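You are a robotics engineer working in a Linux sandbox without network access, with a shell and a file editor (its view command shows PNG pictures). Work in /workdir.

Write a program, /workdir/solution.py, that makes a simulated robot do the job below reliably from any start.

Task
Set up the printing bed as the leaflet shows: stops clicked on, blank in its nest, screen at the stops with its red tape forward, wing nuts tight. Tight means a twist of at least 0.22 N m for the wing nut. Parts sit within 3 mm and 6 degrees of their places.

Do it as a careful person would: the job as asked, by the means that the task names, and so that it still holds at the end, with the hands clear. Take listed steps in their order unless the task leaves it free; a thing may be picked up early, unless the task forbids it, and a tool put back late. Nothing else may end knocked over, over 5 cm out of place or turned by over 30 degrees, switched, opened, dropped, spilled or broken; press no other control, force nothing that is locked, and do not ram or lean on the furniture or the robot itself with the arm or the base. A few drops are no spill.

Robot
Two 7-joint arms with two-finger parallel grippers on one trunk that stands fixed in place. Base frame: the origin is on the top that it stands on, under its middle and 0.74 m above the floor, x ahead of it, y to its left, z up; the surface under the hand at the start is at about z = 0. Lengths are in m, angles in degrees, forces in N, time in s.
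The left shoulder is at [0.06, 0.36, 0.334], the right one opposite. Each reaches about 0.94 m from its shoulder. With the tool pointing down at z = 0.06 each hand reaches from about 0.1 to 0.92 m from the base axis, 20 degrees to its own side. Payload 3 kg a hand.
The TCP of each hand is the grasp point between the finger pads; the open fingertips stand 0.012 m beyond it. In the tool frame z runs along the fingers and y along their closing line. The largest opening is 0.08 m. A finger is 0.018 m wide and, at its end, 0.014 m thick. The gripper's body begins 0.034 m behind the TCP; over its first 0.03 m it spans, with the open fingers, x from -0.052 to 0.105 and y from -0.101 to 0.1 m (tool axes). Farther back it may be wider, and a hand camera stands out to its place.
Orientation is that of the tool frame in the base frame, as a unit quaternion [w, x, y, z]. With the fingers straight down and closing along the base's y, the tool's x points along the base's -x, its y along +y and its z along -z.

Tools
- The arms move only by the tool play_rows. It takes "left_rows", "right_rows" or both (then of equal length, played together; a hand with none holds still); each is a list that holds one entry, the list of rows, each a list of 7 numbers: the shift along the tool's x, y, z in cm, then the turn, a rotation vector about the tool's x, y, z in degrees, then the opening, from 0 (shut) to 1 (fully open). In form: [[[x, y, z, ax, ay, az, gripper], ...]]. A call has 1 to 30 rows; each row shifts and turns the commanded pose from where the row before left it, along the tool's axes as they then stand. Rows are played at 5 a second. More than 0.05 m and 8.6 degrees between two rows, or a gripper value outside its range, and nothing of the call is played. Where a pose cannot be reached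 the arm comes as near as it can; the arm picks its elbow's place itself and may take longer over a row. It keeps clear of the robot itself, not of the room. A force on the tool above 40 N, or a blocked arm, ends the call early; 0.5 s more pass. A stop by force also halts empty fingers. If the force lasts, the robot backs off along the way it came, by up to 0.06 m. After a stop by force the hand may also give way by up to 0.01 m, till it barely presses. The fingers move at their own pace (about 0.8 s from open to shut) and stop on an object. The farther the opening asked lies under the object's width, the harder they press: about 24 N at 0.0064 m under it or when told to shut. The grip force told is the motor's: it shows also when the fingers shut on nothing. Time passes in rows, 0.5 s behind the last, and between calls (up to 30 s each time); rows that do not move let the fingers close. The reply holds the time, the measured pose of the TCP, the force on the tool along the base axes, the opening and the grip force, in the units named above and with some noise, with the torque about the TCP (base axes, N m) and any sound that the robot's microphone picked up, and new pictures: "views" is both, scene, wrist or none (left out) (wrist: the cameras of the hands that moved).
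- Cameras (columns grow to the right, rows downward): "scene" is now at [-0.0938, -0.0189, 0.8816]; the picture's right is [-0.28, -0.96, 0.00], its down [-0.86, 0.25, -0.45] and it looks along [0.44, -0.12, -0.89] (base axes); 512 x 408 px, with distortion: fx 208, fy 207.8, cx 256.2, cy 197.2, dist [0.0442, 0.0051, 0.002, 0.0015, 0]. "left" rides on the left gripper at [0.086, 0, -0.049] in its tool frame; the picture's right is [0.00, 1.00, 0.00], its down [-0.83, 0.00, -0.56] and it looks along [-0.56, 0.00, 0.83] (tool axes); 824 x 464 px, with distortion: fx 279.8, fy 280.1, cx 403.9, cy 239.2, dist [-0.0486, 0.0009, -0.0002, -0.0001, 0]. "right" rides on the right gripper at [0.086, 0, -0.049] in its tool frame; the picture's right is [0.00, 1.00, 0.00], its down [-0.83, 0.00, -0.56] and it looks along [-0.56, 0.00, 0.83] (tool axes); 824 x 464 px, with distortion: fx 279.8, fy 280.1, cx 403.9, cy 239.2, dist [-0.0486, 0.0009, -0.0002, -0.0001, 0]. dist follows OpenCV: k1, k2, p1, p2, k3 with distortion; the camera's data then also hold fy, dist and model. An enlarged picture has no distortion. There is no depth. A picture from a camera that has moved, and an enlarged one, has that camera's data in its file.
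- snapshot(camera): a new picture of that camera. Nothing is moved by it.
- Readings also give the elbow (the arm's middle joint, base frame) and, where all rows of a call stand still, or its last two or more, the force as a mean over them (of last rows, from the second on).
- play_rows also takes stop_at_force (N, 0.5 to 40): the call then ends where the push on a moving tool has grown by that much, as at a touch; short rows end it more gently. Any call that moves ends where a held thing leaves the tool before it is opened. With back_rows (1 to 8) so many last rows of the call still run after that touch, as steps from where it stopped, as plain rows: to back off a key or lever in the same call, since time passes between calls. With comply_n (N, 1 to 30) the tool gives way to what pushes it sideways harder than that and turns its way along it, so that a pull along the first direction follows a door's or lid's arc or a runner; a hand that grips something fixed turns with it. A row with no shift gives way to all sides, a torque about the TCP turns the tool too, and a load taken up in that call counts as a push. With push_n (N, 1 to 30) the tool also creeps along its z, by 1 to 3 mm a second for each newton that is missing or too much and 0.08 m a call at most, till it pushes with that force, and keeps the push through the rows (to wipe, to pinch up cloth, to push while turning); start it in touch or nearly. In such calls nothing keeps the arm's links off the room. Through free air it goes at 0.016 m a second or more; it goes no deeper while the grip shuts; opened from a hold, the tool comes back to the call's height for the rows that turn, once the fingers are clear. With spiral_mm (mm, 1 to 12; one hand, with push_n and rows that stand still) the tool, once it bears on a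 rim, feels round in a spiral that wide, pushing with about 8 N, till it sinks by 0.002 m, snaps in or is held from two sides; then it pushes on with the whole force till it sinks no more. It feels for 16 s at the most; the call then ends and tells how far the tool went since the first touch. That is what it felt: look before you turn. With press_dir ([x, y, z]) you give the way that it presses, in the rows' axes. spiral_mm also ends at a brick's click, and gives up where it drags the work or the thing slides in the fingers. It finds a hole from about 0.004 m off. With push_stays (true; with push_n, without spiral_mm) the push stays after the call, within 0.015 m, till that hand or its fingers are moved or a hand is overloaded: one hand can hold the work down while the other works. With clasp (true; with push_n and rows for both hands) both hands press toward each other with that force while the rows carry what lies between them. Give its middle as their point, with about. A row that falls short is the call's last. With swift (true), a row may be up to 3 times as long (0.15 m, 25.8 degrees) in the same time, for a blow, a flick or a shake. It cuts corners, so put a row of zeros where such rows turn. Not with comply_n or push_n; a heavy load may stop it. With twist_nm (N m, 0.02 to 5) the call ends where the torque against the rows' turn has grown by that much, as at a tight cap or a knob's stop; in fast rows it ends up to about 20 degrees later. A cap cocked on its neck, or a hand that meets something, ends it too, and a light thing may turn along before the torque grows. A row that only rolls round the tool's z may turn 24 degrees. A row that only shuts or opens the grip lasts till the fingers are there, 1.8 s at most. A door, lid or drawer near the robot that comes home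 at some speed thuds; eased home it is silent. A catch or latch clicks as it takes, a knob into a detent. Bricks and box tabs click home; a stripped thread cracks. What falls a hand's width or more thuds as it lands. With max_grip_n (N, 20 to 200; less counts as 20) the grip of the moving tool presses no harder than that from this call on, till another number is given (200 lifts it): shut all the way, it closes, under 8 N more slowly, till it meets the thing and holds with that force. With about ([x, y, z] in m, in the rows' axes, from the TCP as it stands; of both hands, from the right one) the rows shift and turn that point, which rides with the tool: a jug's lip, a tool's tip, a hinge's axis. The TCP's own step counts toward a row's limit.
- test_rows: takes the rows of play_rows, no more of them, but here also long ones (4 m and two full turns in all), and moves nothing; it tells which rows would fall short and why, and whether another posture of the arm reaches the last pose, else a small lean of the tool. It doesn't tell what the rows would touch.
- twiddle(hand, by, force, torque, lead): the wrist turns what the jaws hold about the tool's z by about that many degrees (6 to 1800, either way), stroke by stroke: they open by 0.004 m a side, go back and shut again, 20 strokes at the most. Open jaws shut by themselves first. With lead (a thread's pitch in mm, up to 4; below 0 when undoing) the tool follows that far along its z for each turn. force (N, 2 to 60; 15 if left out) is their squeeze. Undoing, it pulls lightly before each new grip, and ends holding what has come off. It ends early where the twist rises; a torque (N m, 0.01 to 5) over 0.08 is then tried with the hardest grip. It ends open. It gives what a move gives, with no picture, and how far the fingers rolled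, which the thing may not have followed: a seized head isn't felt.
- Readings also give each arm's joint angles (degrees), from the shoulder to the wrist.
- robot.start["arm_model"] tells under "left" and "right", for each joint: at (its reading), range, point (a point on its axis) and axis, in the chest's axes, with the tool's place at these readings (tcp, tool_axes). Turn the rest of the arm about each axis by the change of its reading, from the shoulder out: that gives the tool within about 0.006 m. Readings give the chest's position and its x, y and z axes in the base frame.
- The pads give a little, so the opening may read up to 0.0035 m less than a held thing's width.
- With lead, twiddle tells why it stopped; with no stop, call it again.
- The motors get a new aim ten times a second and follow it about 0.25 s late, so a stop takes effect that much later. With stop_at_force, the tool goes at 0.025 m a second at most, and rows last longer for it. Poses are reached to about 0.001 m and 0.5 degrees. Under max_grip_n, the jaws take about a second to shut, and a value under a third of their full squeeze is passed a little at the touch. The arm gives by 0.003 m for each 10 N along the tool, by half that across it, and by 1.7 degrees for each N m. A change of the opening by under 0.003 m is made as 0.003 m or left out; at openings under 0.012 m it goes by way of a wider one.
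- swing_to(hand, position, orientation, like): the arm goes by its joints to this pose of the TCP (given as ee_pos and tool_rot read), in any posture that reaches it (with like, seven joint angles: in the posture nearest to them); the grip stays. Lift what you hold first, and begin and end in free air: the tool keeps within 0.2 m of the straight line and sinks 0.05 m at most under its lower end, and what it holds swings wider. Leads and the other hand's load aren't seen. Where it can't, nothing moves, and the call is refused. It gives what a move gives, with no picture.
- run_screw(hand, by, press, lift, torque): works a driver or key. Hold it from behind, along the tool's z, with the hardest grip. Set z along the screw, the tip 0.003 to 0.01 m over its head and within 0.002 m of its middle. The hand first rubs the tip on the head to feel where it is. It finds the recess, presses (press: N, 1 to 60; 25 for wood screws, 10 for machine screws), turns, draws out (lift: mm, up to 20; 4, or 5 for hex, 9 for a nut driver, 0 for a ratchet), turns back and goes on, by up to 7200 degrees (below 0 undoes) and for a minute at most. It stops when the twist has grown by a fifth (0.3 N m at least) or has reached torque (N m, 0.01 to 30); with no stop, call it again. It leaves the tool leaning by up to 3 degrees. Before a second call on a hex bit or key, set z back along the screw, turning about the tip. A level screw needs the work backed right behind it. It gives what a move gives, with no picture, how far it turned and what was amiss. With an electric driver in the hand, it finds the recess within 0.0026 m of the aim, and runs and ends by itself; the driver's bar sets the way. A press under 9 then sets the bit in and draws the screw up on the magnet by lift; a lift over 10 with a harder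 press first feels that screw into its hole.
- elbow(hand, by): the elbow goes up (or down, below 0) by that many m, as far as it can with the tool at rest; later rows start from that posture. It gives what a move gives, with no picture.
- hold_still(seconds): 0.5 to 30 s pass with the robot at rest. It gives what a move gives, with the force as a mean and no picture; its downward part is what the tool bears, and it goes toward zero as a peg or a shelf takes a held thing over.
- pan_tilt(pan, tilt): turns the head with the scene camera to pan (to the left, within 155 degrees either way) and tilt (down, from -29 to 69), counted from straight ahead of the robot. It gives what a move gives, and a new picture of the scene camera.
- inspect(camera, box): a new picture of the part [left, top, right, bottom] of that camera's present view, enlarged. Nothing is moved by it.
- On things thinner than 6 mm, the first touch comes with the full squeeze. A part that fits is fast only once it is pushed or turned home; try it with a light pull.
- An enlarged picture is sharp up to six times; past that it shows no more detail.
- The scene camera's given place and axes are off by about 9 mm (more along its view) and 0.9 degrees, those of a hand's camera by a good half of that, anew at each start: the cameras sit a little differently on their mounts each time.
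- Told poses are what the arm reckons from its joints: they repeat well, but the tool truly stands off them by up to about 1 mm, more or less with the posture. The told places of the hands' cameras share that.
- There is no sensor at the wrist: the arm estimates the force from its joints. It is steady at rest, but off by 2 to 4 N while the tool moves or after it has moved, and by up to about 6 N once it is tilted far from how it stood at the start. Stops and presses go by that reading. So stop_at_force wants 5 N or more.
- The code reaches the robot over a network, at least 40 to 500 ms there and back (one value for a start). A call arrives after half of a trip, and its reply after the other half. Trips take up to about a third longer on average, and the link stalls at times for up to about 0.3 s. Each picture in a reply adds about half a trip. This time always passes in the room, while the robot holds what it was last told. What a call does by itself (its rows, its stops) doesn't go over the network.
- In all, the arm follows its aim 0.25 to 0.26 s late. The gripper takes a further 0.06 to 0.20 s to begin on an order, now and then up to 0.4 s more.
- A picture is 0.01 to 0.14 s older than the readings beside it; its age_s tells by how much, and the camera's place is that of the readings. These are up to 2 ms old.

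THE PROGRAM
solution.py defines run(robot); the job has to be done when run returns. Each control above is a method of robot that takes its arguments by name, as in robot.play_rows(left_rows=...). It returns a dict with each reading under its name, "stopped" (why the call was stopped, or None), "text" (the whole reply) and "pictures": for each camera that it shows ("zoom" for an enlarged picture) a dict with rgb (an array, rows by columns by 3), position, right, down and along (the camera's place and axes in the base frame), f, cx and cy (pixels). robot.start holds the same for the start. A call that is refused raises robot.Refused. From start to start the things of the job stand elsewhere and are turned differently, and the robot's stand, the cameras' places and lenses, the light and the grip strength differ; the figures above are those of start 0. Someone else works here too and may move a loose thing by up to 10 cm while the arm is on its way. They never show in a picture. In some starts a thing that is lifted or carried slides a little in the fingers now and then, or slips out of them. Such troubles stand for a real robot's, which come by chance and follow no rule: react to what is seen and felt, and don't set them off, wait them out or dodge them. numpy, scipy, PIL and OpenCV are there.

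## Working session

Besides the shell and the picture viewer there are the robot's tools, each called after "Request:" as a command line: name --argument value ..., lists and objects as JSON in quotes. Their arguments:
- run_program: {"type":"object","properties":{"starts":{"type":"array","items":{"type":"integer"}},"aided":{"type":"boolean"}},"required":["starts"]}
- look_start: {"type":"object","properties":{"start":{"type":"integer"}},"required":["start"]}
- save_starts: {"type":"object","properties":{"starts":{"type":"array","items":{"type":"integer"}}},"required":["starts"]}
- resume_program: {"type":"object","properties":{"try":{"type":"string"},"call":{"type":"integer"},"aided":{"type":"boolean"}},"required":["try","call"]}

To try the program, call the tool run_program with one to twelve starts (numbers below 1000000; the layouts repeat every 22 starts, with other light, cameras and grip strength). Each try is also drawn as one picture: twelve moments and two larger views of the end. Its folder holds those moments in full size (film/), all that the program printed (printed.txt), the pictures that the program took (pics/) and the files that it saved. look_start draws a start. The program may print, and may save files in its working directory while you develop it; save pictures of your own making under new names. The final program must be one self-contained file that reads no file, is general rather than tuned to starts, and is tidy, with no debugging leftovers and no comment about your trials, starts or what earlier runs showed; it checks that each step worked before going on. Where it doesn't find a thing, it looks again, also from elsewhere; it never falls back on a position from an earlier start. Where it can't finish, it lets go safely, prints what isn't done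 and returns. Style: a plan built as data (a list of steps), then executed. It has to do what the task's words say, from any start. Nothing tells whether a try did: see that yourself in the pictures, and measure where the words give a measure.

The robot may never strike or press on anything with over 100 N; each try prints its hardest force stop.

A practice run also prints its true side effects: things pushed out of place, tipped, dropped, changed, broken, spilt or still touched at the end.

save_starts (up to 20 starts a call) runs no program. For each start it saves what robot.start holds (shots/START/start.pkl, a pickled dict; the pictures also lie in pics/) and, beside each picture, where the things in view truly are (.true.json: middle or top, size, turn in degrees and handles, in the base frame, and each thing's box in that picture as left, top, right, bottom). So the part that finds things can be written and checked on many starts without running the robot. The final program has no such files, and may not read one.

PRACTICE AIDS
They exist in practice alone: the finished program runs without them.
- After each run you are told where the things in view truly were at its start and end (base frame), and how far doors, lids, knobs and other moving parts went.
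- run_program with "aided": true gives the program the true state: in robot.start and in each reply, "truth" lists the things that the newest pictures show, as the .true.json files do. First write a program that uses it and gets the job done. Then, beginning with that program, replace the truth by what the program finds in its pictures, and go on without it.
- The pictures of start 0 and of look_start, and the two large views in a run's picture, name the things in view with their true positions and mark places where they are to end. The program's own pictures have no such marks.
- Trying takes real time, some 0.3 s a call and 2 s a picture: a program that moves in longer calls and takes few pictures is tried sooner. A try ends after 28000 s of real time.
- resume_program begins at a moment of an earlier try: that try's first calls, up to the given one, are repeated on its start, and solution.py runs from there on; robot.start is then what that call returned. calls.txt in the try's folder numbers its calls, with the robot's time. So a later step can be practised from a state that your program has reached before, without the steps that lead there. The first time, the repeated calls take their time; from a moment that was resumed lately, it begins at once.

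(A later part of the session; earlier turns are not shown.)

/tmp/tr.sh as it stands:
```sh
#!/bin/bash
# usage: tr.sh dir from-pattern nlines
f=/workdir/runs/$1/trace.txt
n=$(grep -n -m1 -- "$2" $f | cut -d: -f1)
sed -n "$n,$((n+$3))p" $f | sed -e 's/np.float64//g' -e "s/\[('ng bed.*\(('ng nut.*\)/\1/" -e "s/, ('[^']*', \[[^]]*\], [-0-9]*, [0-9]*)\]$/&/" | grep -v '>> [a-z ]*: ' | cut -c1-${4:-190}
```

Request:
run_program --starts '[44,45,46,47,48,49,53,54,55,56,60,64]' --aided true

```text
start 44: the program ran to its end; ended at 445 s after 284 calls; force stops 0; side effects: none; picture: runs/035_start44/film.png
truly, at the start (base frame, m): printing bed middle [0.355, -0.13, 0.037], turned -90.0 degrees; sign blank middle [0.248, 0.138, 0.015], turned -63.0 degrees; printing screen middle [0.423, -0.454, 0.01], turned -95.0 degrees; clamp strap middle [0.163, -0.073, 0.005], turned -144.0 degrees; clamp strap middle [0.477, 0.141, 0.005], turned -77.0 degrees; register stop middle [0.221, 0.015, 0.01], turned -12.0 degrees; register stop middle [0.355, 0.099, 0.01], turned 99.0 degrees; register stop middle [0.482, 0.203, 0.01], turned -82.0 degrees; wing nut middle [0.202, -0.206, 0.008], turned -52.0 degrees; wing nut middle [0.298, -0.373, 0.008], turned 17.0 degrees; reflective tape roll middle [0.62, -0.55, 0.013], turned -180.0 degrees; reflective tape roll middle [0.7, -0.48, 0.013], turned -180.0 degrees; printing leaflet middle [0.655, -0.19, 0.133], turned -88.0 degrees; reflective tape roll middle [0.61, -0.67, 0.013], turned -180.0 degrees; reflective tape roll middle [0.72, -0.6, 0.013], turned -180.0 degrees; reflective tape roll middle [0.71, -0.72, 0.013], turned 180.0 degrees
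truly, at the end (base frame, m): printing bed middle [0.355, -0.13, 0.037], turned -90.0 degrees; sign blank middle [0.383, -0.037, 0.043], turned -136.0 degrees; printing screen middle [0.423, -0.454, 0.01], turned -95.0 degrees; clamp strap middle [0.163, -0.073, 0.005], turned -144.0 degrees; clamp strap middle [0.477, 0.141, 0.005], turned -77.0 degrees; register stop middle [0.268, -0.19, 0.031], turned -11.0 degrees; register stop middle [0.268, -0.07, 0.031], turned 68.0 degrees; register stop middle [0.343, -0.025, 0.031], turned -171.0 degrees; wing nut middle [0.202, -0.206, 0.008], turned -52.0 degrees; wing nut middle [0.298, -0.373, 0.008], turned 17.0 degrees
blank: the right hand has lost its hold
blank: no hand can take the blank where it lies
blank: no hand can take the blank where it lies
blank: no hand can take the blank where it lies
blank: no hand can take the blank where it lies
blank: no hand can take the blank where it lies
stopping: no hand can take the blank where it lies
not done: blank, screen, first strap, second strap, first wing nut, second wing nut
END real 673

start 45: the program ran to its end; ended at 296 s after 227 calls; force stops 0; side effects: none; picture: runs/035_start45/film.png
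truly, at the start (base frame, m): printing bed middle [0.355, -0.13, 0.037], turned -90.0 degrees; sign blank middle [0.251, 0.137, 0.015], turned -76.0 degrees; printing screen middle [0.438, -0.439, 0.01], turned -121.0 degrees; clamp strap middle [0.376, 0.178, 0.005], turned 131.0 degrees; clamp strap middle [0.281, 0.255, 0.005], turned -22.0 degrees; register stop middle [0.436, 0.087, 0.01], turned 101.0 degrees; register stop middle [0.381, 0.1, 0.01], turned -50.0 degrees; register stop middle [0.464, 0.184, 0.01], turned -105.0 degrees; wing nut middle [0.263, -0.373, 0.008], turned 89.0 degrees; printing leaflet middle [0.642, -0.016, 0.133], turned -80.0 degrees; reflective tape roll middle [0.62, -0.55, 0.013], turned -180.0 degrees; reflective tape roll middle [0.7, -0.48, 0.013], turned -180.0 degrees; reflective tape roll middle [0.61, -0.67, 0.013], turned -180.0 degrees; reflective tape roll middle [0.72, -0.6, 0.013], turned -180.0 degrees; reflective tape roll middle [0.71, -0.72, 0.013], turned 180.0 degrees
truly, at the end (base frame, m): printing bed middle [0.355, -0.13, 0.037], turned -90.0 degrees; sign blank middle [0.375, -0.137, 0.026], turned -86.0 degrees; printing screen middle [0.438, -0.439, 0.01], turned -121.0 degrees; clamp strap middle [0.376, 0.178, 0.005], turned 131.0 degrees; clamp strap middle [0.281, 0.255, 0.005], turned -22.0 degrees; register stop middle [0.268, -0.07, 0.031], turned -24.0 degrees; register stop middle [0.343, -0.025, 0.031], turned -112.0 degrees; register stop middle [0.268, -0.19, 0.031], turned -172.0 degrees; wing nut middle [0.263, -0.373, 0.008], turned 89.0 degrees; wing nut middle [0.23, -0.504, 0.008], turned -34.0 degrees
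blank: the right hand has lost its hold
blank: the left hand has lost its hold
blank: the place cannot be reached from high above
stopping: no hand reaches the place of the blank
not done: blank, screen, first strap, second strap, first wing nut, second wing nut
END real 495

start 46: the program ran to its end; ended at 1022 s after 844 calls; force stops 0; side effects: none; picture: runs/035_start46/film.png
truly, at the start (base frame, m): printing bed middle [0.334, -0.082, 0.037], turned 10.0 degrees; sign blank middle [0.257, 0.128, 0.015], turned -115.0 degrees; printing screen middle [0.394, -0.406, 0.01], turned 83.0 degrees; clamp strap middle [0.441, 0.137, 0.005], turned 17.0 degrees; clamp strap middle [0.526, 0.092, 0.005], turned -33.0 degrees; register stop middle [0.364, 0.082, 0.01], turned -88.0 degrees; register stop middle [0.373, 0.125, 0.01], turned -72.0 degrees; register stop middle [0.5, 0.262, 0.01], turned 144.0 degrees; wing nut middle [0.257, -0.298, 0.008], turned 109.0 degrees; wing nut middle [0.183, -0.356, 0.008], turned -7.0 degrees; printing leaflet middle [0.679, -0.08, 0.133], turned -90.0 degrees; reflective tape roll middle [0.62, -0.5, 0.013], turned 180.0 degrees; reflective tape roll middle [0.7, -0.43, 0.013], turned 180.0 degrees; reflective tape roll middle [0.72, -0.55, 0.013], turned 180.0 degrees; reflective tape roll middle [0.61, -0.62, 0.013], turned 180.0 degrees
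truly, at the end (base frame, m): printing bed middle [0.333, -0.081, 0.037], turned 10.0 degrees; printing screen middle [0.336, -0.092, 0.038], turned 10.0 degrees; clamp strap middle [0.263, -0.026, 0.053], turned 9.0 degrees; clamp strap middle [0.38, -0.005, 0.053], turned 9.0 degrees; register stop middle [0.289, -0.176, 0.031], turned -168.0 degrees; register stop middle [0.407, -0.156, 0.031], turned -145.0 degrees; register stop middle [0.232, -0.11, 0.031], turned 95.0 degrees; wing nut middle [0.263, -0.026, 0.068], turned -132.0 degrees; wing nut middle [0.381, -0.005, 0.068], turned -150.0 degrees
second front stop: the stop is not where it was
second wing nut: the wing nut lies otherwise than it seemed
END real 1634

start 47: the program ran to its end; ended at 1072 s after 934 calls; force stops 0; side effects: none; picture: runs/035_start47/film.png
truly, at the start (base frame, m): printing bed middle [0.355, -0.13, 0.037], turned -90.0 degrees; sign blank middle [0.283, 0.164, 0.015], turned -88.0 degrees; printing screen middle [0.44, -0.422, 0.01], turned -177.0 degrees; clamp strap middle [0.132, -0.036, 0.005], turned 149.0 degrees; clamp strap middle [0.506, 0.07, 0.005], turned 84.0 degrees; register stop middle [0.32, 0.07, 0.01], turned 177.0 degrees; register stop middle [0.274, 0.049, 0.01], turned -151.0 degrees; register stop middle [0.442, 0.107, 0.01], turned 165.0 degrees; wing nut middle [0.296, -0.363, 0.008], turned -3.0 degrees; printing leaflet middle [0.681, -0.096, 0.133], turned -90.0 degrees; reflective tape roll middle [0.62, -0.55, 0.013], turned -180.0 degrees; reflective tape roll middle [0.7, -0.48, 0.013], turned -180.0 degrees; reflective tape roll middle [0.61, -0.67, 0.013], turned -180.0 degrees; reflective tape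 roll middle [0.72, -0.6, 0.013], turned -180.0 degrees; reflective tape roll middle [0.71, -0.72, 0.013], turned 180.0 degrees
truly, at the end (base frame, m): printing bed middle [0.355, -0.132, 0.037], turned -90.0 degrees; printing screen middle [0.344, -0.132, 0.038], turned -90.0 degrees; clamp strap middle [0.421, -0.193, 0.053], turned -91.0 degrees; clamp strap middle [0.422, -0.073, 0.053], turned -91.0 degrees; register stop middle [0.269, -0.071, 0.031], turned 172.0 degrees; register stop middle [0.268, -0.191, 0.031], turned -122.0 degrees; register stop middle [0.344, -0.027, 0.031], turned 114.0 degrees; wing nut middle [0.421, -0.072, 0.068], turned -72.0 degrees; wing nut middle [0.42, -0.192, 0.068], turned 108.0 degrees
first wing nut: the left hand has lost its hold
first wing nut: the wing nut lies otherwise than it seemed
second wing nut: the right hand has lost its hold
END real 1763

start 48: the program ran to its end; ended at 1011 s after 859 calls; force stops 0; side effects: none; picture: runs/035_start48/film.png
truly, at the start (base frame, m): printing bed middle [0.361, -0.112, 0.037], turned 86.0 degrees; sign blank middle [0.268, 0.155, 0.015], turned -105.0 degrees; printing screen middle [0.455, -0.428, 0.01], turned -82.0 degrees; clamp strap middle [0.101, 0.059, 0.005], turned 28.0 degrees; clamp strap middle [0.519, 0.058, 0.005], turned -173.0 degrees; register stop middle [0.343, 0.065, 0.01], turned 165.0 degrees; register stop middle [0.455, 0.108, 0.01], turned 148.0 degrees; register stop middle [0.349, 0.105, 0.01], turned -38.0 degrees; wing nut middle [0.316, -0.339, 0.008], turned 100.0 degrees; printing leaflet middle [0.677, -0.127, 0.133], turned -90.0 degrees; reflective tape roll middle [0.62, -0.55, 0.013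], turned -180.0 degrees; reflective tape roll middle [0.61, -0.67, 0.013], turned -180.0 degrees; reflective tape roll middle [0.7, -0.48, 0.013], turned -180.0 degrees; reflective tape roll middle [0.72, -0.6, 0.013], turned -180.0 degrees; reflective tape roll middle [0.71, -0.72, 0.013], turned 180.0 degrees
truly, at the end (base frame, m): printing bed middle [0.359, -0.112, 0.037], turned 87.0 degrees; printing screen middle [0.371, -0.113, 0.038], turned 86.0 degrees; clamp strap middle [0.297, -0.048, 0.053], turned 86.0 degrees; clamp strap middle [0.29, -0.168, 0.053], turned 87.0 degrees; register stop middle [0.449, -0.057, 0.031], turned 137.0 degrees; register stop middle [0.365, -0.217, 0.031], turned 84.0 degrees; register stop middle [0.442, -0.177, 0.031], turned -101.0 degrees; wing nut middle [0.297, -0.048, 0.068], turned 170.0 degrees; wing nut middle [0.29, -0.168, 0.068], turned 178.0 degrees
END real 1614

start 49: the program ran to its end; ended at 906 s after 824 calls; force stops 0; side effects: none; picture: runs/035_start49/film.png
truly, at the start (base frame, m): printing bed middle [0.325, 0.493, 0.037], turned 166.0 degrees; sign blank middle [0.303, 0.774, 0.015], turned -101.0 degrees; printing screen middle [0.443, 0.101, 0.01], turned -106.0 degrees; clamp strap middle [0.419, 0.776, 0.005], turned 80.0 degrees; clamp strap middle [0.52, 0.742, 0.005], turned 53.0 degrees; register stop middle [0.439, 0.663, 0.01], turned -50.0 degrees; register stop middle [0.418, 0.706, 0.01], turned -108.0 degrees; register stop middle [0.338, 0.868, 0.01], turned 111.0 degrees; wing nut middle [0.28, 0.323, 0.008], turned 92.0 degrees; wing nut middle [0.316, 0.212, 0.008], turned 132.0 degrees; reflective tape roll middle [0.62, 0.05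, 0.013], turned -180.0 degrees; reflective tape roll middle [0.61, -0.07, 0.013], turned -180.0 degrees; reflective tape roll middle [0.72, 0.0, 0.013], turned -180.0 degrees; reflective tape roll middle [0.7, 0.12, 0.013], turned -180.0 degrees; reflective tape roll middle [0.71, -0.12, 0.013], turned 180.0 degrees; steel die middle [0.39, -0.24, 0.008], turned -87.0 degrees
truly, at the end (base frame, m): printing bed middle [0.343, 0.502, 0.037], turned 166.0 degrees; printing screen middle [0.345, 0.513, 0.038], turned 166.0 degrees; clamp strap middle [0.386, 0.423, 0.053], turned 166.0 degrees; clamp strap middle [0.269, 0.451, 0.053], turned 167.0 degrees; register stop middle [0.305, 0.6, 0.031], turned -66.0 degrees; register stop middle [0.422, 0.572, 0.031], turned -95.0 degrees; register stop middle [0.448, 0.489, 0.031], turned 69.0 degrees; wing nut middle [0.269, 0.451, 0.068], turned -20.0 degrees; wing nut middle [0.386, 0.423, 0.068], turned -138.0 degrees
first wing nut: the left hand has lost its hold
second wing nut: the place cannot be reached from high above
second wing nut: the wing nut is not where it was
END real 1517

start 53: the program ran to its end; ended at 957 s after 856 calls; force stops 0; side effects: none; picture: runs/035_start53/film.png
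truly, at the start (base frame, m): printing bed middle [0.401, -0.149, 0.037], turned 174.0 degrees; sign blank middle [0.256, 0.142, 0.015], turned -87.0 degrees; printing screen middle [0.387, -0.452, 0.01], turned -77.0 degrees; clamp strap middle [0.417, 0.272, 0.005], turned 14.0 degrees; clamp strap middle [0.494, 0.054, 0.005], turned 113.0 degrees; register stop middle [0.315, 0.085, 0.01], turned -137.0 degrees; register stop middle [0.408, 0.072, 0.01], turned -84.0 degrees; register stop middle [0.424, 0.169, 0.01], turned -173.0 degrees; wing nut middle [0.184, -0.267, 0.008], turned 120.0 degrees; wing nut middle [0.123, -0.252, 0.008], turned -106.0 degrees; printing leaflet middle [0.672, -0.087, 0.133], turned -88.0 degrees; reflective tape roll middle [0.62, -0.55, 0.013], turned -180.0 degrees; reflective tape roll middle [0.61, -0.67, 0.013], turned -180.0 degrees; reflective tape roll middle [0.7, -0.48, 0.013], turned -180.0 degrees; reflective tape roll middle [0.72, -0.6, 0.013], turned -180.0 degrees
truly, at the end (base frame, m): printing bed middle [0.402, -0.149, 0.037], turned 173.0 degrees; printing screen middle [0.403, -0.138, 0.038], turned 174.0 degrees; clamp strap middle [0.335, -0.208, 0.053], turned 173.0 degrees; clamp strap middle [0.453, -0.221, 0.053], turned 173.0 degrees; register stop middle [0.352, -0.056, 0.031], turned -144.0 degrees; register stop middle [0.471, -0.07, 0.031], turned -119.0 degrees; register stop middle [0.507, -0.149, 0.031], turned 121.0 degrees; wing nut middle [0.454, -0.221, 0.068], turned -70.0 degrees; wing nut middle [0.334, -0.208, 0.068], turned -166.0 degrees
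screen: the left hand has lost its hold
second wing nut: the wing nut lies otherwise than it seemed
END real 1596

start 54: the program ran to its end; ended at 1032 s after 869 calls; force stops 0; side effects: none; picture: runs/035_start54/film.png
truly, at the start (base frame, m): printing bed middle [0.382, -0.036, 0.037], turned -171.0 degrees; sign blank middle [0.257, 0.249, 0.015], turned -86.0 degrees; printing screen middle [0.442, -0.338, 0.01], turned -20.0 degrees; clamp strap middle [0.124, 0.213, 0.005], turned -53.0 degrees; clamp strap middle [0.502, 0.236, 0.005], turned -162.0 degrees; register stop middle [0.407, 0.166, 0.01], turned 27.0 degrees; register stop middle [0.446, 0.259, 0.01], turned 71.0 degrees; register stop middle [0.438, 0.356, 0.01], turned 87.0 degrees; wing nut middle [0.098, -0.22, 0.008], turned 18.0 degrees; wing nut middle [0.24, -0.265, 0.008], turned 62.0 degrees; printing leaflet middle [0.68, -0.031, 0.133], turned -90.0 degrees; reflective tape roll middle [0.62, -0.45, 0.013], turned -180.0 degrees; reflective tape roll middle [0.7, -0.38, 0.013], turned -180.0 degrees; reflective tape roll middle [0.72, -0.5, 0.013], turned -180.0 degrees; reflective tape roll middle [0.61, -0.57, 0.013], turned -180.0 degrees
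truly, at the end (base frame, m): printing bed middle [0.382, -0.034, 0.037], turned -171.0 degrees; printing screen middle [0.38, -0.022, 0.038], turned -172.0 degrees; clamp strap middle [0.333, -0.108, 0.053], turned -171.0 degrees; clamp strap middle [0.451, -0.091, 0.053], turned -171.0 degrees; register stop middle [0.484, -0.006, 0.031], turned -54.0 degrees; register stop middle [0.428, 0.061, 0.031], turned -10.0 degrees; register stop middle [0.31, 0.043, 0.031], turned -129.0 degrees; wing nut middle [0.333, -0.108, 0.068], turned -140.0 degrees; wing nut middle [0.451, -0.09, 0.068], turned -97.0 degrees
blank: the right hand has lost its hold
second wing nut: the left hand was held up
second wing nut: the wing nut lies otherwise than it seemed
second wing nut: the left hand has lost its hold
END real 1590

start 55: the program ran to its end; ended at 1155 s after 824 calls; force stops 0; side effects: none; picture: runs/035_start55/film.png
truly, at the start (base frame, m): printing bed middle [0.305, -0.071, 0.037], turned 10.0 degrees; sign blank middle [0.214, 0.226, 0.015], turned -111.0 degrees; printing screen middle [0.432, -0.326, 0.01], turned -108.0 degrees; clamp strap middle [0.223, 0.109, 0.005], turned 24.0 degrees; clamp strap middle [0.269, 0.324, 0.005], turned -88.0 degrees; register stop middle [0.332, 0.096, 0.01], turned 149.0 degrees; register stop middle [0.453, 0.229, 0.01], turned 178.0 degrees; register stop middle [0.39, 0.304, 0.01], turned 170.0 degrees; wing nut middle [0.285, -0.314, 0.008], turned -172.0 degrees; wing nut middle [0.249, -0.369, 0.008], turned 44.0 degrees; reflective tape roll middle [0.62, -0.45, 0.013], turned -180.0 degrees; reflective tape roll middle [0.7, -0.38, 0.013], turned -180.0 degrees; reflective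 tape roll middle [0.72, -0.5, 0.013], turned -180.0 degrees; reflective tape roll middle [0.61, -0.57, 0.013], turned -180.0 degrees; printing leaflet middle [0.665, -0.088, 0.133], turned -93.0 degrees; reflective tape roll middle [0.71, -0.62, 0.013], turned 180.0 degrees
truly, at the end (base frame, m): printing bed middle [0.303, -0.071, 0.037], turned 10.0 degrees; printing screen middle [0.305, -0.083, 0.038], turned 10.0 degrees; clamp strap middle [0.232, -0.016, 0.053], turned 9.0 degrees; clamp strap middle [0.35, 0.004, 0.053], turned 9.0 degrees; register stop middle [0.377, -0.146, 0.031], turned 99.0 degrees; register stop middle [0.202, -0.101, 0.031], turned 128.0 degrees; register stop middle [0.259, -0.166, 0.031], turned 149.0 degrees; wing nut middle [0.233, -0.016, 0.068], turned 160.0 degrees; wing nut middle [0.351, 0.005, 0.068], turned -151.0 degrees
blank: the blank cannot be seated as it is held
END real 1632

start 56: the program ran to its end; ended at 1353 s after 857 calls; force stops 0; side effects: none; picture: runs/035_start56/film.png
truly, at the start (base frame, m): printing bed middle [0.358, -0.115, 0.037], turned -1.0 degrees; sign blank middle [0.259, 0.133, 0.015], turned -94.0 degrees; printing screen middle [0.397, -0.466, 0.01], turned -21.0 degrees; clamp strap middle [0.395, 0.182, 0.005], turned 16.0 degrees; clamp strap middle [0.571, 0.156, 0.005], turned 138.0 degrees; register stop middle [0.452, 0.051, 0.01], turned 178.0 degrees; register stop middle [0.26, 0.039, 0.01], turned -151.0 degrees; register stop middle [0.498, 0.229, 0.01], turned -161.0 degrees; printing leaflet middle [0.663, -0.144, 0.133], turned -91.0 degrees; reflective tape roll middle [0.62, -0.55, 0.013], turned -180.0 degrees; reflective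 tape roll middle [0.61, -0.67, 0.013], turned -180.0 degrees; reflective tape roll middle [0.7, -0.48, 0.013], turned -180.0 degrees; reflective tape roll middle [0.72, -0.6, 0.013], turned -180.0 degrees
truly, at the end (base frame, m): printing bed middle [0.357, -0.113, 0.037], turned -2.0 degrees; printing screen middle [0.357, -0.125, 0.038], turned -1.0 degrees; clamp strap middle [0.298, -0.046, 0.053], turned -1.0 degrees; clamp strap middle [0.419, -0.048, 0.053], turned -2.0 degrees; register stop middle [0.252, -0.122, 0.031], turned 177.0 degrees; register stop middle [0.414, -0.201, 0.031], turned 146.0 degrees; register stop middle [0.294, -0.198, 0.031], turned -164.0 degrees; wing nut middle [0.299, -0.045, 0.068], turned -168.0 degrees; wing nut middle [0.419, -0.049, 0.068], turned -153.0 degrees
second front stop: the stop lies otherwise than it seemed
second front stop: the stop lies otherwise than it seemed
second front stop: no hand can take the stop where it lies
first wing nut: the right hand has lost its hold
first wing nut: the right hand has lost its hold
second wing nut: the wing nut is not where it was
second wing nut: the right hand has lost its hold
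second wing nut: the wing nut lies otherwise than it seemed
END real 1943

start 60: the program ran to its end; ended at 1012 s after 892 calls; force stops 0; side effects: none; picture: runs/035_start60/film.png
truly, at the start (base frame, m): printing bed middle [0.325, -0.021, 0.037], turned -172.0 degrees; sign blank middle [0.206, 0.221, 0.015], turned -78.0 degrees; printing screen middle [0.389, -0.316, 0.01], turned -85.0 degrees; clamp strap middle [0.339, 0.25, 0.005], turned -1.0 degrees; clamp strap middle [0.422, 0.28, 0.005], turned -77.0 degrees; register stop middle [0.42, 0.142, 0.01], turned 90.0 degrees; register stop middle [0.427, 0.215, 0.01], turned 62.0 degrees; register stop middle [0.53, 0.311, 0.01], turned 144.0 degrees; wing nut middle [0.126, -0.126, 0.008], turned -30.0 degrees; wing nut middle [0.289, -0.263, 0.008], turned -84.0 degrees; reflective tape roll middle [0.7, -0.38, 0.013], turned 180.0 degrees; reflective tape roll middle [0.62, -0.45, 0.013], turned 180.0 degrees; reflective tape roll middle [0.72, -0.5, 0.013], turned 180.0 degrees; reflective tape roll middle [0.61, -0.57, 0.013], turned 180.0 degrees; printing leaflet middle [0.613, 0.004, 0.133], turned -85.0 degrees; reflective tape roll middle [0.71, -0.62, 0.013], turned 180.0 degrees
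truly, at the end (base frame, m): printing bed middle [0.324, -0.022, 0.037], turned -173.0 degrees; printing screen middle [0.313, -0.012, 0.038], turned 7.0 degrees; clamp strap middle [0.273, -0.095, 0.053], turned -173.0 degrees; clamp strap middle [0.392, -0.08, 0.053], turned -173.0 degrees; register stop middle [0.426, 0.003, 0.031], turned 105.0 degrees; register stop middle [0.373, 0.072, 0.031], turned 84.0 degrees; register stop middle [0.254, 0.057, 0.031], turned 0.0 degrees; wing nut middle [0.273, -0.095, 0.068], turned -147.0 degrees; wing nut middle [0.392, -0.08, 0.068], turned 92.0 degrees
screen: the screen lies otherwise than it seemed
screen: the screen lies otherwise than it seemed
first wing nut: the wing nut is not where it was
first wing nut: the wing nut sits badly in the fingers
first wing nut: the wing nut lies otherwise than it seemed
second wing nut: the wing nut lies otherwise than it seemed
END real 1634

start 64: the program ran to its end; ended at 1203 s after 825 calls; force stops 0; side effects: none; picture: runs/035_start64/film.png
truly, at the start (base frame, m): printing bed middle [0.39, -0.137, 0.037], turned 167.0 degrees; sign blank middle [0.261, 0.079, 0.015], turned -73.0 degrees; printing screen middle [0.494, -0.503, 0.01], turned -90.0 degrees; clamp strap middle [0.419, 0.151, 0.005], turned 19.0 degrees; clamp strap middle [0.562, 0.166, 0.005], turned -129.0 degrees; register stop middle [0.532, 0.025, 0.01], turned -92.0 degrees; register stop middle [0.421, 0.032, 0.01], turned 85.0 degrees; register stop middle [0.376, 0.082, 0.01], turned -165.0 degrees; wing nut middle [0.18, -0.212, 0.008], turned 42.0 degrees; wing nut middle [0.381, -0.464, 0.008], turned 108.0 degrees; printing leaflet middle [0.672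, -0.164, 0.133], turned -90.0 degrees; reflective tape roll middle [0.62, -0.55, 0.013], turned -180.0 degrees
truly, at the end (base frame, m): printing bed middle [0.39, -0.138, 0.037], turned 167.0 degrees; printing screen middle [0.393, -0.126, 0.038], turned 168.0 degrees; clamp strap middle [0.318, -0.189, 0.053], turned 167.0 degrees; clamp strap middle [0.435, -0.215, 0.053], turned 167.0 degrees; register stop middle [0.468, -0.066, 0.031], turned -105.0 degrees; register stop middle [0.495, -0.149, 0.031], turned 41.0 degrees; register stop middle [0.351, -0.04, 0.031], turned -153.0 degrees; wing nut middle [0.317, -0.189, 0.068], turned 167.0 degrees; wing nut middle [0.434, -0.215, 0.068], turned 176.0 degrees
second front stop: the stop lies otherwise than it seemed
second front stop: the stop lies otherwise than it seemed
second front stop: the stop lies otherwise than it seemed
second front stop: no hand can take the stop where it lies
second wing nut: the right hand has lost its hold
END real 1724
```

```bash
cd /workdir; /tmp/tr.sh 035_start60 "survey" 10 200; /tmp/tr.sh 035_start60 "TAKE.*screen" 60 200 | grep -v swing | head -48; ls runs/035_start60 | sed -n 1,45p | tr '\n' ' '
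```

```text
    survey
    screen/0(389.4,-334.5,0.0 y94.6) q0.52
    blank/0(205.6,220.5,12.0 y102.1) q0.93
    strap/0(338.4,249.2,-0.0 y-0.5) q0.72
    strap/0(421.6,279.6,0.0 y-77.0) q0.67
    stop/0(426.3,214.5,0.0 y-0.0) q0.89
    stop/0(419.3,141.0,0.0 y-0.0) q0.91
    stop/0(529.7,310.2,0.0 y-0.0) q0.89
    wing nut/1(124.7,-126.4,0.0 y-121.5) q0.61
    wing nut/1(288.2,-263.4,0.0 y-175.9) q0.59
[  85.1 #55] ROOM (322.6,-10.0,0.0 y-172.4) [('ng bed', [325, -21, 37], -172, 0)]
[ 244.9 #211] TAKE left screen/0(389.4,-334.5,0.0 y94.6) q0.52 fit tool (445.2,-330.1,15.5 y-85.4 p0)
[ 250.4 #213]  route via [ 22   1  19  87 -15 115  28]
[ 257.9 #218]   recognise screen/0(389.5,-334.2,0.0 y-85.4) q0.54
[ 257.9 #218] TROUBLE the screen lies otherwise than it seemed ('ng nut', [289, -263, 8], -84, 90)]
[ 257.9 #218]  ways screen/0(389.4,-334.2,0.0 y-85.5) q0.56 12 {'rfit': (14.2), 'rshunt': (8.4), 'lfit': (1.5), 'lshunt': (6.7)}
[ 257.9 #218] TAKE left screen/0(389.4,-334.2,0.0 y-85.5) q0.56 fit tool (333.7,-340.4,17.4 y-85.5 p15)
[ 261.9 #222]   recognise screen/0(389.1,-333.6,0.0 y-85.5) q0.46
[ 261.9 #222] TROUBLE the screen lies otherwise than it seemed ('ng nut', [289, -263, 8], -84, 90)]
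[ 261.9 #222]  ways screen/0(389.3,-334.8,0.0 y94.5) q0.52 12 {'rfit': (2.6), 'rshunt': (22.0), 'lfit': (1.7), 'lshunt': (6.7)}
[ 261.9 #222] TAKE left screen/0(389.3,-334.8,0.0 y94.5) q0.52 fit tool (445.1,-330.4,15.5 y-85.5 p0)
[ 265.9 #226]   recognise screen/0(389.4,-335.4,0.0 y94.5) q0.50
[ 265.9 #226]   located screen/0(389.3,-334.1,0.0 y94.5) q0.55 [('screen', [389, -316, 10], -85, 0)]
[ 267.9 #228]   located screen/0(389.3,-334.0,0.0 y94.5) q0.54 [('screen', [389, -316, 10], -85, 0)]
[ 272.4 #231]   shut 17.9 (445.3,-329.7,15.6 y-85.5 p0) F [ 1.3 -1.3 -0.2]
[ 274.1 #233]   held q0.56 w17.9 [ 9.3  -0.04  1.12] [ 0.54 -0.08  0.11] tilt 0.3
[ 274.1 #233] PLACE screen
[ 279.6 #237]   held q0.60 w17.9 [0.02 0.07 0.27] [-0.03  0.18 -0.03] tilt 0.5
[ 279.6 #238]   bed q0.87 b0.31 (322.5,-9.7,-0.6 y-172.4) [ 1.    0.05 -0.6 ] [ 0.15  0.04 -0.13]
[ 282.6 #242]   held q0.59 w17.9 [ 0.02  0.03 -0.01] [ 0.04 -0.08 -0.03] tilt 0.4
[ 282.6 #242]   bed q0.94 b0.08 (321.9,-9.9,0.2 y-172.4) [0.61 0.12 0.17] [ 0.11 -0.01  0.  ]
[ 294.3 #256]   lower True [-0.66 -0.39 -0.4 ] [ 0.03 -0.07  0.23] F [ 0.6 -0.5  0.4] [ 52  17  -2 153   0  11  58]
[ 297.5 #261]   bed q0.74 b0.32 (322.2,-9.4,-0.3 y-172.4) [-0.36 -0.45 -0.25] [0.08 0.1  0.01]
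[ 297.5 #261]   confirm q0.68 [ 0.96  0.59 -0.19] [ 0.06  0.05 -0.33] [('screen', [314, -11, 38], 7, 0)]
[ 297.5 #261]  ways strap/0(338.4,249.2,-0.0 y-0.5) q0.72 20 {'rfit': (1.8), 'rshunt': (7.0), 'lfit': (5.8), 'lshunt': (10.4)}
[ 297.5 #261]  ways strap/0(421.6,279.6,0.0 y-77.0) q0.67 20 {'rfit': (1.4), 'rshunt': (7.0), 'lfit': (2.0), 'lshunt': (9.5)}
[ 297.5 #261] TAKE right strap/0(421.6,279.6,0.0 y-77.0) q0.67 fit tool (421.6,279.6,14.0 y-167.0 p0)
[ 303.2 #263]  route via [ 20  -4  23  96 -18 111  -6]
[ 310.1 #268]   recognise strap/0(421.8,280.5,0.0 y-76.7) q0.90
[ 310.1 #268]   located strap/0(421.8,280.5,0.0 y-76.8) q0.90 [(' strap', [339, 250, 5], -1, 0), (' strap', [422, 280, 5], -77, 0)]
[ 311.8 #270]   located strap/0(422.2,280.4,0.0 y-76.6) q0.78 [(' strap', [339, 250, 5], -1, 0), (' strap', [422, 280, 5], -77, 0)]
[ 315.9 #273]   shut 23.4 (421.8,280.6,14.1 y-167.3 p-0) F [-3.9  1.1 -3.7]
[ 317.9 #275]   held q0.94 w23.4 [-0.02 -0.44  0.21] [ 0.24 -0.43  0.66] tilt -0.5
[ 317.9 #275] PLACE first strap
[ 322.0 #279]   held q0.89 w23.4 [-0.2  -0.06  0.23] [-0.12 -0.    0.08] tilt -0.5
[ 322.0 #280]   bed q0.58 b0.88 (323.5,-9.7,0.5 y-172.2) [-1.2   0.54  0.52] [ 0.09 -0.05  0.14]
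[ 323.9 #283]   held q0.92 w23.4 [-0.1   0.02  0.08] [-0.01 -0.04  0.  ] tilt -0.5
[ 323.9 #283]   bed q0.46 b0.85 (324.7,-7.3,-1.4 y-172.2) [-1.54 -2.25 -1.44] [-0.23 -0.07  0.03]
[ 325.8 #286]   held q0.92 w23.4 [-0.04 -0.02  0.05] [ 0.01 -0.02 -0.02] tilt -0.5
[ 325.8 #286]   bed q0.41 b0.84 (324.3,-8.5,-0.8 y-172.4) [ 0.51  1.12 -0.8 ] [ 0.12  0.05 -0.2 ]
[ 339.5 #302]   lower True [-0.24  0.03 -0.91] [-0.04  0.02 -0.38] F [-3.7 -0.2  0.6] [ 40  16   0 148  -2  16 -56]
[ 342.6 #307]   bed q0.40 b0.92 (324.3,-7.6,-1.7 y-172.3) [-0.12 -0.86 -1.68] [0.03 0.44 0.06]
[ 342.6 #307]   confirm q0.83 [ 0.05 -0.01  0.24] [-0.7  -0.29  0.41] [(' strap', [339, 250, 5], -1, 0), (' strap', [394, -78, 53], -172, 0)]
[ 342.6 #307]  ways strap/0(338.4,249.2,-0.0 y-0.5) q0.72 20 {'rfit': (3.4), 'rshunt': (7.0), 'lfit': (6.7), 'lshunt': (10.3)}
[ 342.6 #307] TAKE right strap/0(338.4,249.2,-0.0 y-0.5) q0.72 fit tool (338.4,250.4,16.9 y-90.5 p-30)
[ 351.5 #312]   recognise strap/0(339.3,249.7,-0.0 y-0.4) q0.64
[ 351.5 #312]   located strap/0(339.2,249.6,-0.0 y-0.4) q0.67 [(' strap', [339, 250, 5], -1, 0), (' strap', [394, -78, 53], -172, 0)]
calls.txt film film.png o001_rec52.jpg o002_rec93.jpg o003_rec72.jpg o004_rec67.jpg o005_rec89.jpg o006_rec91.jpg o007_rec89.jpg o008_rec61.jpg o009_rec59.jpg o010_rec89.jpg o011_pick.jpg o012_held.jpg o013_rec89.jpg o014_pick.jpg o015_held.jpg o016_rec92.jpg o017_pick.jpg o018_held.jpg o019_rec84.jpg o020_pick.jpg o021_held.jpg o022_placed.jpg o023_rec54.jpg o024_trouble.jpg o025_rec46.jpg o026_trouble.jpg o027_rec50.jpg o028_pick.jpg o029_held.jpg o030_held.jpg o031_placed.jpg o032_rec90.jpg o033_pick.jpg o034_held.jpg o035_held.jpg o036_placed.jpg o037_rec64.jpg o038_pick.jpg o039_held.jpg o040_held.jpg o041_placed.jpg o042_rec46.jpg 
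```

```bash
cd /workdir/runs/035_start60; python3 - <<'EOF'
import cv2,numpy as np
ims=[cv2.imread(f) for f in ('o001_rec52.jpg','o023_rec54.jpg','o028_pick.jpg','o031_placed.jpg')]
cv2.imwrite('/tmp/m.png',np.vstack([np.hstack(ims[:2]),np.hstack(ims[2:])]))
EOF
```

```text
(no output)
```

View /tmp/m.png

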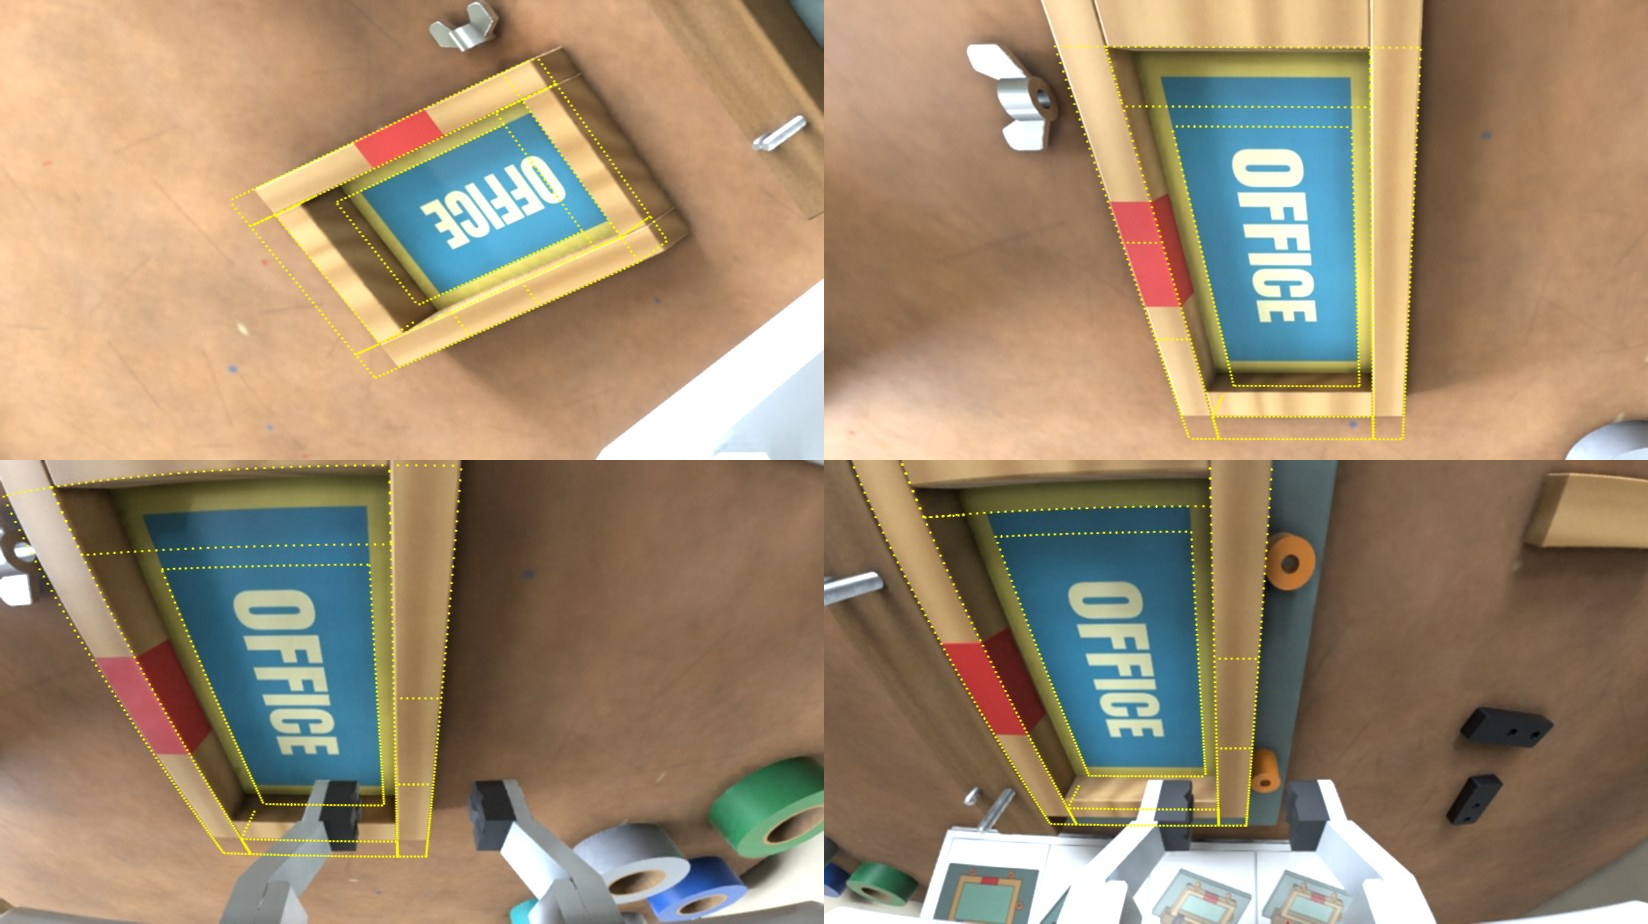

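```bash
cd /workdir; /tmp/tr.sh 035_start44 "TAKE.*blank" 24 200 | grep -v "recognise.*q0.[0-3]"; /tmp/tr.sh 035_start45 "TAKE.*blank" 40 200 | grep -v "recognise.*q0.[0-3]" | grep -v "  located"; ls runs/035_start44 runs/035_start45 | grep -E "o0[2-3]" | tr '\n' ' '
```

```text
[ 279.8 #182] TAKE right blank/0(247.4,138.9,12.0 y117.4) q0.87 fit tool (247.4,138.9,25.0 y117.4 p0)
[ 285.0 #184]  swing left True (478.4,75.5,407.2 y-16.7 p-19) [ 28   3   6 101   2  95  17] off plan 4.0
[ 287.1 #185]  swing left True (380.0,359.9,600.0 y-0.0 p-20) [ -2 -23   2 100   0 123  -1] off plan 0.0
[ 289.3 #186]  swing right True (469.7,-88.4,384.8 y57.4 p-10) [ 24  -6  10 115  -2  80 -23] off plan 3.0
[ 291.4 #187]  swing right True (247.4,138.9,165.0 y117.4 p0) [ 55  12  14 131  -5  38 -44] off plan 1.0
[ 293.7 #190]   recognise blank/0(247.6,138.3,12.1 y117.3) q0.86
[ 293.7 #190]   located blank/0(247.6,138.3,12.0 y117.3) q0.86 [(' blank', [248, 138, 15], -63, 0)]
[ 296.1 #192]   located blank/0(247.5,137.6,12.0 y117.3) q0.93 [(' blank', [248, 138, 15], -63, 0)]
[ 301.6 #195]   shut 53.8 (247.8,138.0,25.9 y117.3 p0) F [ 1.6 -1.   0.4]
[ 303.4 #197]   held q0.85 w53.8 [ 0.15 -0.28  0.4 ] [ 0.55 -0.03  0.03] tilt 0.0
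[ 303.4 #197] PLACE blank
[ 306.5 #198]  swing right True (391.1,-25.9,282.4 y99.5 p-4) [ 80 -16 -31 144 -32  44 -27] off plan 3.0
[ 308.0 #199]   stopped swing_to stopped (right hand): the held thing left the tool; the commanded pose is now the measured one
[ 308.0 #199]    heard: thud
[ 308.0 #199] TROUBLE the right hand has lost its hold ('ng nut', [298, -373, 8], 17, 90)]
[ 311.8 #203]   recognise blank/0(384.0,-36.1,40.2 y40.9) q0.96 lean19
[ 311.8 #203] RETRIEVED False blank/0(384.0,-36.1,40.2 y40.9) q0.96 lean19 [(' blank', [383, -37, 43], -136, 19)]
[ 311.8 #203]  ways blank/0(384.0,-36.1,40.2 y40.9) q0.96 lean19 28 {}
[ 311.8 #203]  ways blank/0(384.0,-36.1,40.2 y40.9) q0.96 lean19 40 {}
[ 311.8 #203] TROUBLE no hand can take the blank where it lies ('ng nut', [298, -373, 8], 17, 90)]
[ 318.1 #204]  swing right True (350.0,-128.3,380.0 y20.0 p-22) [ 36 -19  -1 129   5  91  15] off plan 1.0
[ 323.4 #208]  swing right True (380.0,-360.1,600.0 y-0.0 p-20) [ -2 -23   2 100   0 123  -1] off plan 0.0
[ 228.6 #175] TAKE right blank/0(251.9,136.2,12.0 y103.8) q0.94 fit tool (251.9,136.2,25.0 y103.8 p0)
[ 232.6 #177]  swing left True (491.2,78.8,395.7 y-29.1 p-10) [ 34  -2   0 109  -4  82   7] off plan 8.0
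[ 234.7 #178]  swing left True (380.0,360.1,600.0 y-0.0 p-20) [ -3 -23   2 100   0 123  -1] off plan 0.0
[ 236.7 #179]  swing right True (470.1,-88.7,384.9 y51.0 p-10) [ 28  -5   6 115  -2  81 -17] off plan 0.0
[ 238.6 #180]  swing right True (251.9,136.2,165.0 y103.8 p0) [ 56  12  13 131  -4  38 -32] off plan 2.0
[ 240.4 #183]   recognise blank/0(250.1,138.2,12.1 y103.8) q0.84
[ 246.8 #188]   shut 53.8 (249.9,137.9,25.4 y103.8 p-0) F [-0.5 -1.4 -0.1]
[ 248.6 #190]   held q0.88 w53.8 [0.26 0.45 0.85] [-0.34 -0.22  0.22] tilt -0.4
[ 248.6 #190] PLACE blank
[ 251.1 #191]   stopped swing_to stopped (right hand): the held thing left the tool; the commanded pose is now the measured one
[ 251.1 #191]    heard: thud
[ 251.1 #191] TROUBLE the right hand has lost its hold ('ng nut', [230, -504, 8], -34, 90)]
[ 254.4 #195]   recognise blank/0(380.7,-6.6,26.4 y86.9) q0.59 lean5
[ 254.4 #195] RETRIEVED False blank/0(380.7,-6.6,26.4 y86.9) q0.59 lean5 [(' blank', [381, -4, 26], -93, 8)]
[ 254.4 #195]  ways blank/0(380.7,-6.6,26.4 y86.9) q0.59 lean5 28 {'rfit': (3.7), 'rshunt': (6.8), 'lfit': (0.9), 'lshunt': (6.9)}
[ 254.4 #195] TAKE left blank/0(380.7,-6.6,26.4 y86.9) q0.59 lean5 fit tool (380.6,-5.5,39.4 y-93.1 p5)
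[ 260.2 #196]  swing right True (380.0,-359.9,600.0 y-0.0 p-20) [ -3 -23   2 100   1 123  -1] off plan 0.0
[ 263.2 #197]  swing left True (380.3,-2.6,179.4 y-93.1 p5) [ 39   2  10 143   5  31 -49] off plan 11.0
[ 265.1 #200]   recognise blank/0(381.5,-4.6,29.9 y87.0) q0.59 lean8
[ 272.3 #205]   shut 53.8 (380.9,-3.5,39.6 y-94.0 p5) F [-0.1 -0.1 -1.2]
[ 285.1 #220]   held q0.94 w53.8 [ 2.66 -0.3   4.12] [-0.09 -3.55  0.84] tilt -3.5
[ 285.1 #220] PLACE blank
[ 287.5 #221]   stopped swing_to stopped (left hand): the held thing left the tool; the commanded pose is now the measured one
[ 287.5 #221]    heard: thud
[ 287.5 #221] TROUBLE the left hand has lost its hold ('ng nut', [230, -504, 8], -34, 90)]
[ 291.9 #226]   recognise blank/0(375.4,-139.0,21.0 y93.4) q0.80
[ 291.9 #226] RETRIEVED False blank/0(375.4,-139.0,21.0 y93.4) q0.80 [(' blank', [375, -137, 26], -86, 5)]
[ 291.9 #226] TROUBLE the place cannot be reached from high above ('ng nut', [230, -504, 8], -34, 90)]
[ 295.6 #227]  swing left True (380.0,360.1,600.0 y-0.0 p-20) [ -2 -23   2 100   0 123  -1] off plan 0.0
[ 295.6 #227] >> END real 495
o020_rec86.jpg o021_pick.jpg o022_trouble.jpg o023_rec96.jpg o024_trouble.jpg o025_rec16.jpg o026_rec55.jpg o027_trouble.jpg o028_rec18.jpg o029_rec96.jpg o030_trouble.jpg o031_rec17.jpg o032_rec55.jpg o033_trouble.jpg o034_rec18.jpg o035_rec56.jpg o036_trouble.jpg o037_rec18.jpg o038_rec56.jpg o020_pick.jpg o021_trouble.jpg o022_rec59.jpg o023_rec59.jpg o024_pick.jpg o025_held.jpg o026_trouble.jpg o027_rec80.jpg o028_trouble.jpg 
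```

```bash
cd /workdir/runs; python3 - <<'EOF'
import cv2,numpy as np
ims=[cv2.imread(f) for f in ('035_start44/o023_rec96.jpg','035_start44/o026_rec55.jpg','035_start45/o027_rec80.jpg','035_start45/o022_rec59.jpg')]
cv2.imwrite('/tmp/m.png',np.vstack([np.hstack(ims[:2]),np.hstack(ims[2:])]))
EOF
cd /workdir; for s in 56 64; do /tmp/tr.sh 035_start$s "done: first front stop" 34 170 | grep -v -E "swing|route|recognise.*q0.[0-2]" | head -22; done
```

```text
[ 235.3 #140]  ways stop/1(344.0,-372.8,0.0 y4.0) q0.43 40 {'rshunt': (20.4), 'lshunt': (8.0)}
[ 235.3 #140] TAKE left stop/1(344.0,-372.8,0.0 y4.0) q0.43 shunt tool (344.0,-372.8,14.0 y-86.0 p0)
[ 244.0 #145]   recognise stop/1(334.1,-381.6,3.0 y64.2) q0.64 lean25
[ 244.0 #145] TROUBLE the stop lies otherwise than it seemed ('ng nut', [214, -451, 8], -16, 90)]
[ 244.0 #145]  ways stop/1(334.1,-381.6,3.0 y64.2) q0.64 lean25 80 {}
[ 244.0 #145]  ways stop/1(334.1,-381.6,3.0 y64.2) q0.64 lean25 432 {'rshunt': (22.7), 'lshunt': (14.1)}
[ 244.0 #145] TAKE left stop/1(334.1,-381.6,3.0 y64.2) q0.64 lean25 shunt tool (334.9,-373.9,12.1 y-70.8 p0)
[ 254.9 #149]   recognise stop/1(340.2,-378.8,1.5 y166.8) q0.52 lean19
[ 254.9 #149] TROUBLE the stop lies otherwise than it seemed ('ng nut', [214, -451, 8], -16, 90)]
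[ 254.9 #149]  ways stop/1(340.2,-378.8,1.5 y166.8) q0.52 lean19 80 {}
[ 254.9 #149]  ways stop/1(340.2,-378.8,1.5 y166.8) q0.52 lean19 432 {}
[ 254.9 #149] TROUBLE no hand can take the stop where it lies ('ng nut', [214, -451, 8], -16, 90)]
[ 271.9 #155]   recognise stop/0(261.7,40.5,0.0 y-0.0) q0.87
[ 271.9 #155]  ways stop/0(261.7,40.5,0.0 y-0.0) q0.87 84 {'rfit': (1.9), 'rshunt': (7.4), 'lfit': (3.1), 'lshunt': (9.9)}
[ 271.9 #155] TAKE right stop/0(261.7,40.5,0.0 y-0.0) q0.87 fit tool (261.7,38.7,20.5 y90.0 p-22)
[ 280.2 #159]   recognise stop/0(260.4,39.9,0.0 y-0.0) q0.85
[ 280.2 #159]   located stop/0(260.4,39.8,0.0 y-0.0) q0.86 [('r stop', [253, -124, 31], 177, 0), ('r stop', [260, 39, 10], -151, 0), ('r stop', [296, -200, 31], -164, 0)]
[ 282.9 #161]   located stop/0(260.5,39.2,0.0 y-0.0) q0.89 [('r stop', [253, -124, 31], 177, 0), ('r stop', [260, 39, 10], -151, 0), ('r stop', [296, -200, 31], -164, 0)]
[ 289.0 #164]   shut 16.5 (260.6,36.7,21.0 y89.7 p-22) F [-0.8 -0.9 -1.2]
[ 291.3 #166]   held q0.95 w16.5 [ 0.41  0.1  -0.32] [-0.25 -0.68 -0.16] tilt -0.4
[ 291.3 #166] PLACE second front stop
[ 296.9 #170]   held q0.92 w16.5 [ 0.18  0.02 -0.1 ] [0.02 0.04 0.03] tilt -0.4
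[ 210.2 #137]  ways stop/1(442.1,-408.0,0.0 y13.7) q0.48 40 {'rshunt': (27.3), 'lshunt': (20.5)}
[ 210.2 #137] TAKE left stop/1(442.1,-408.0,0.0 y13.7) q0.48 shunt tool (438.0,-403.7,16.5 y133.7 p-52)
[ 226.7 #145]   recognise stop/1(438.6,-413.0,-0.4 y0.2) q0.43 lean1
[ 226.7 #145]   recognise stop/1(438.7,-419.1,-0.6 y0.4) q0.79
[ 226.7 #145] TROUBLE the stop lies otherwise than it seemed ('ng nut', [381, -464, 8], 108, 90)]
[ 226.7 #145]  ways stop/1(438.7,-419.1,-0.6 y0.4) q0.79 40 {}
[ 226.7 #145]  ways stop/1(438.7,-419.1,-0.6 y0.4) q0.79 384 {'rshunt': (21.9)}
[ 226.7 #145] TAKE right stop/1(438.7,-419.1,-0.6 y0.4) q0.79 shunt tool (429.0,-409.5,14.8 y135.4 p25)
[ 247.8 #152]   recognise stop/1(432.4,-420.0,3.9 y-179.0) q0.74 lean28
[ 247.8 #152] TROUBLE the stop lies otherwise than it seemed ('ng nut', [381, -464, 8], 108, 90)]
[ 247.8 #152]  ways stop/1(432.4,-420.0,3.9 y-179.0) q0.74 lean28 80 {}
[ 247.8 #152]  ways stop/1(432.4,-420.0,3.9 y-179.0) q0.74 lean28 432 {'rshunt': (22.0)}
[ 247.8 #152] TAKE right stop/1(432.4,-420.0,3.9 y-179.0) q0.74 lean28 shunt tool (425.8,-414.2,12.1 y151.0 p0)
[ 259.4 #156]   recognise stop/1(433.4,-417.2,2.3 y-175.3) q0.44 lean23
[ 259.4 #156]   recognise stop/1(434.7,-415.1,0.3 y-92.9) q0.40 lean10
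[ 259.4 #156] TROUBLE the stop lies otherwise than it seemed ('ng nut', [381, -464, 8], 108, 90)]
[ 259.4 #156]  ways stop/1(433.4,-417.2,2.3 y-175.3) q0.44 lean23 80 {}
[ 259.4 #156]  ways stop/1(433.4,-417.2,2.3 y-175.3) q0.44 lean23 432 {}
[ 259.4 #156] TROUBLE no hand can take the stop where it lies ('ng nut', [381, -464, 8], 108, 90)]
```

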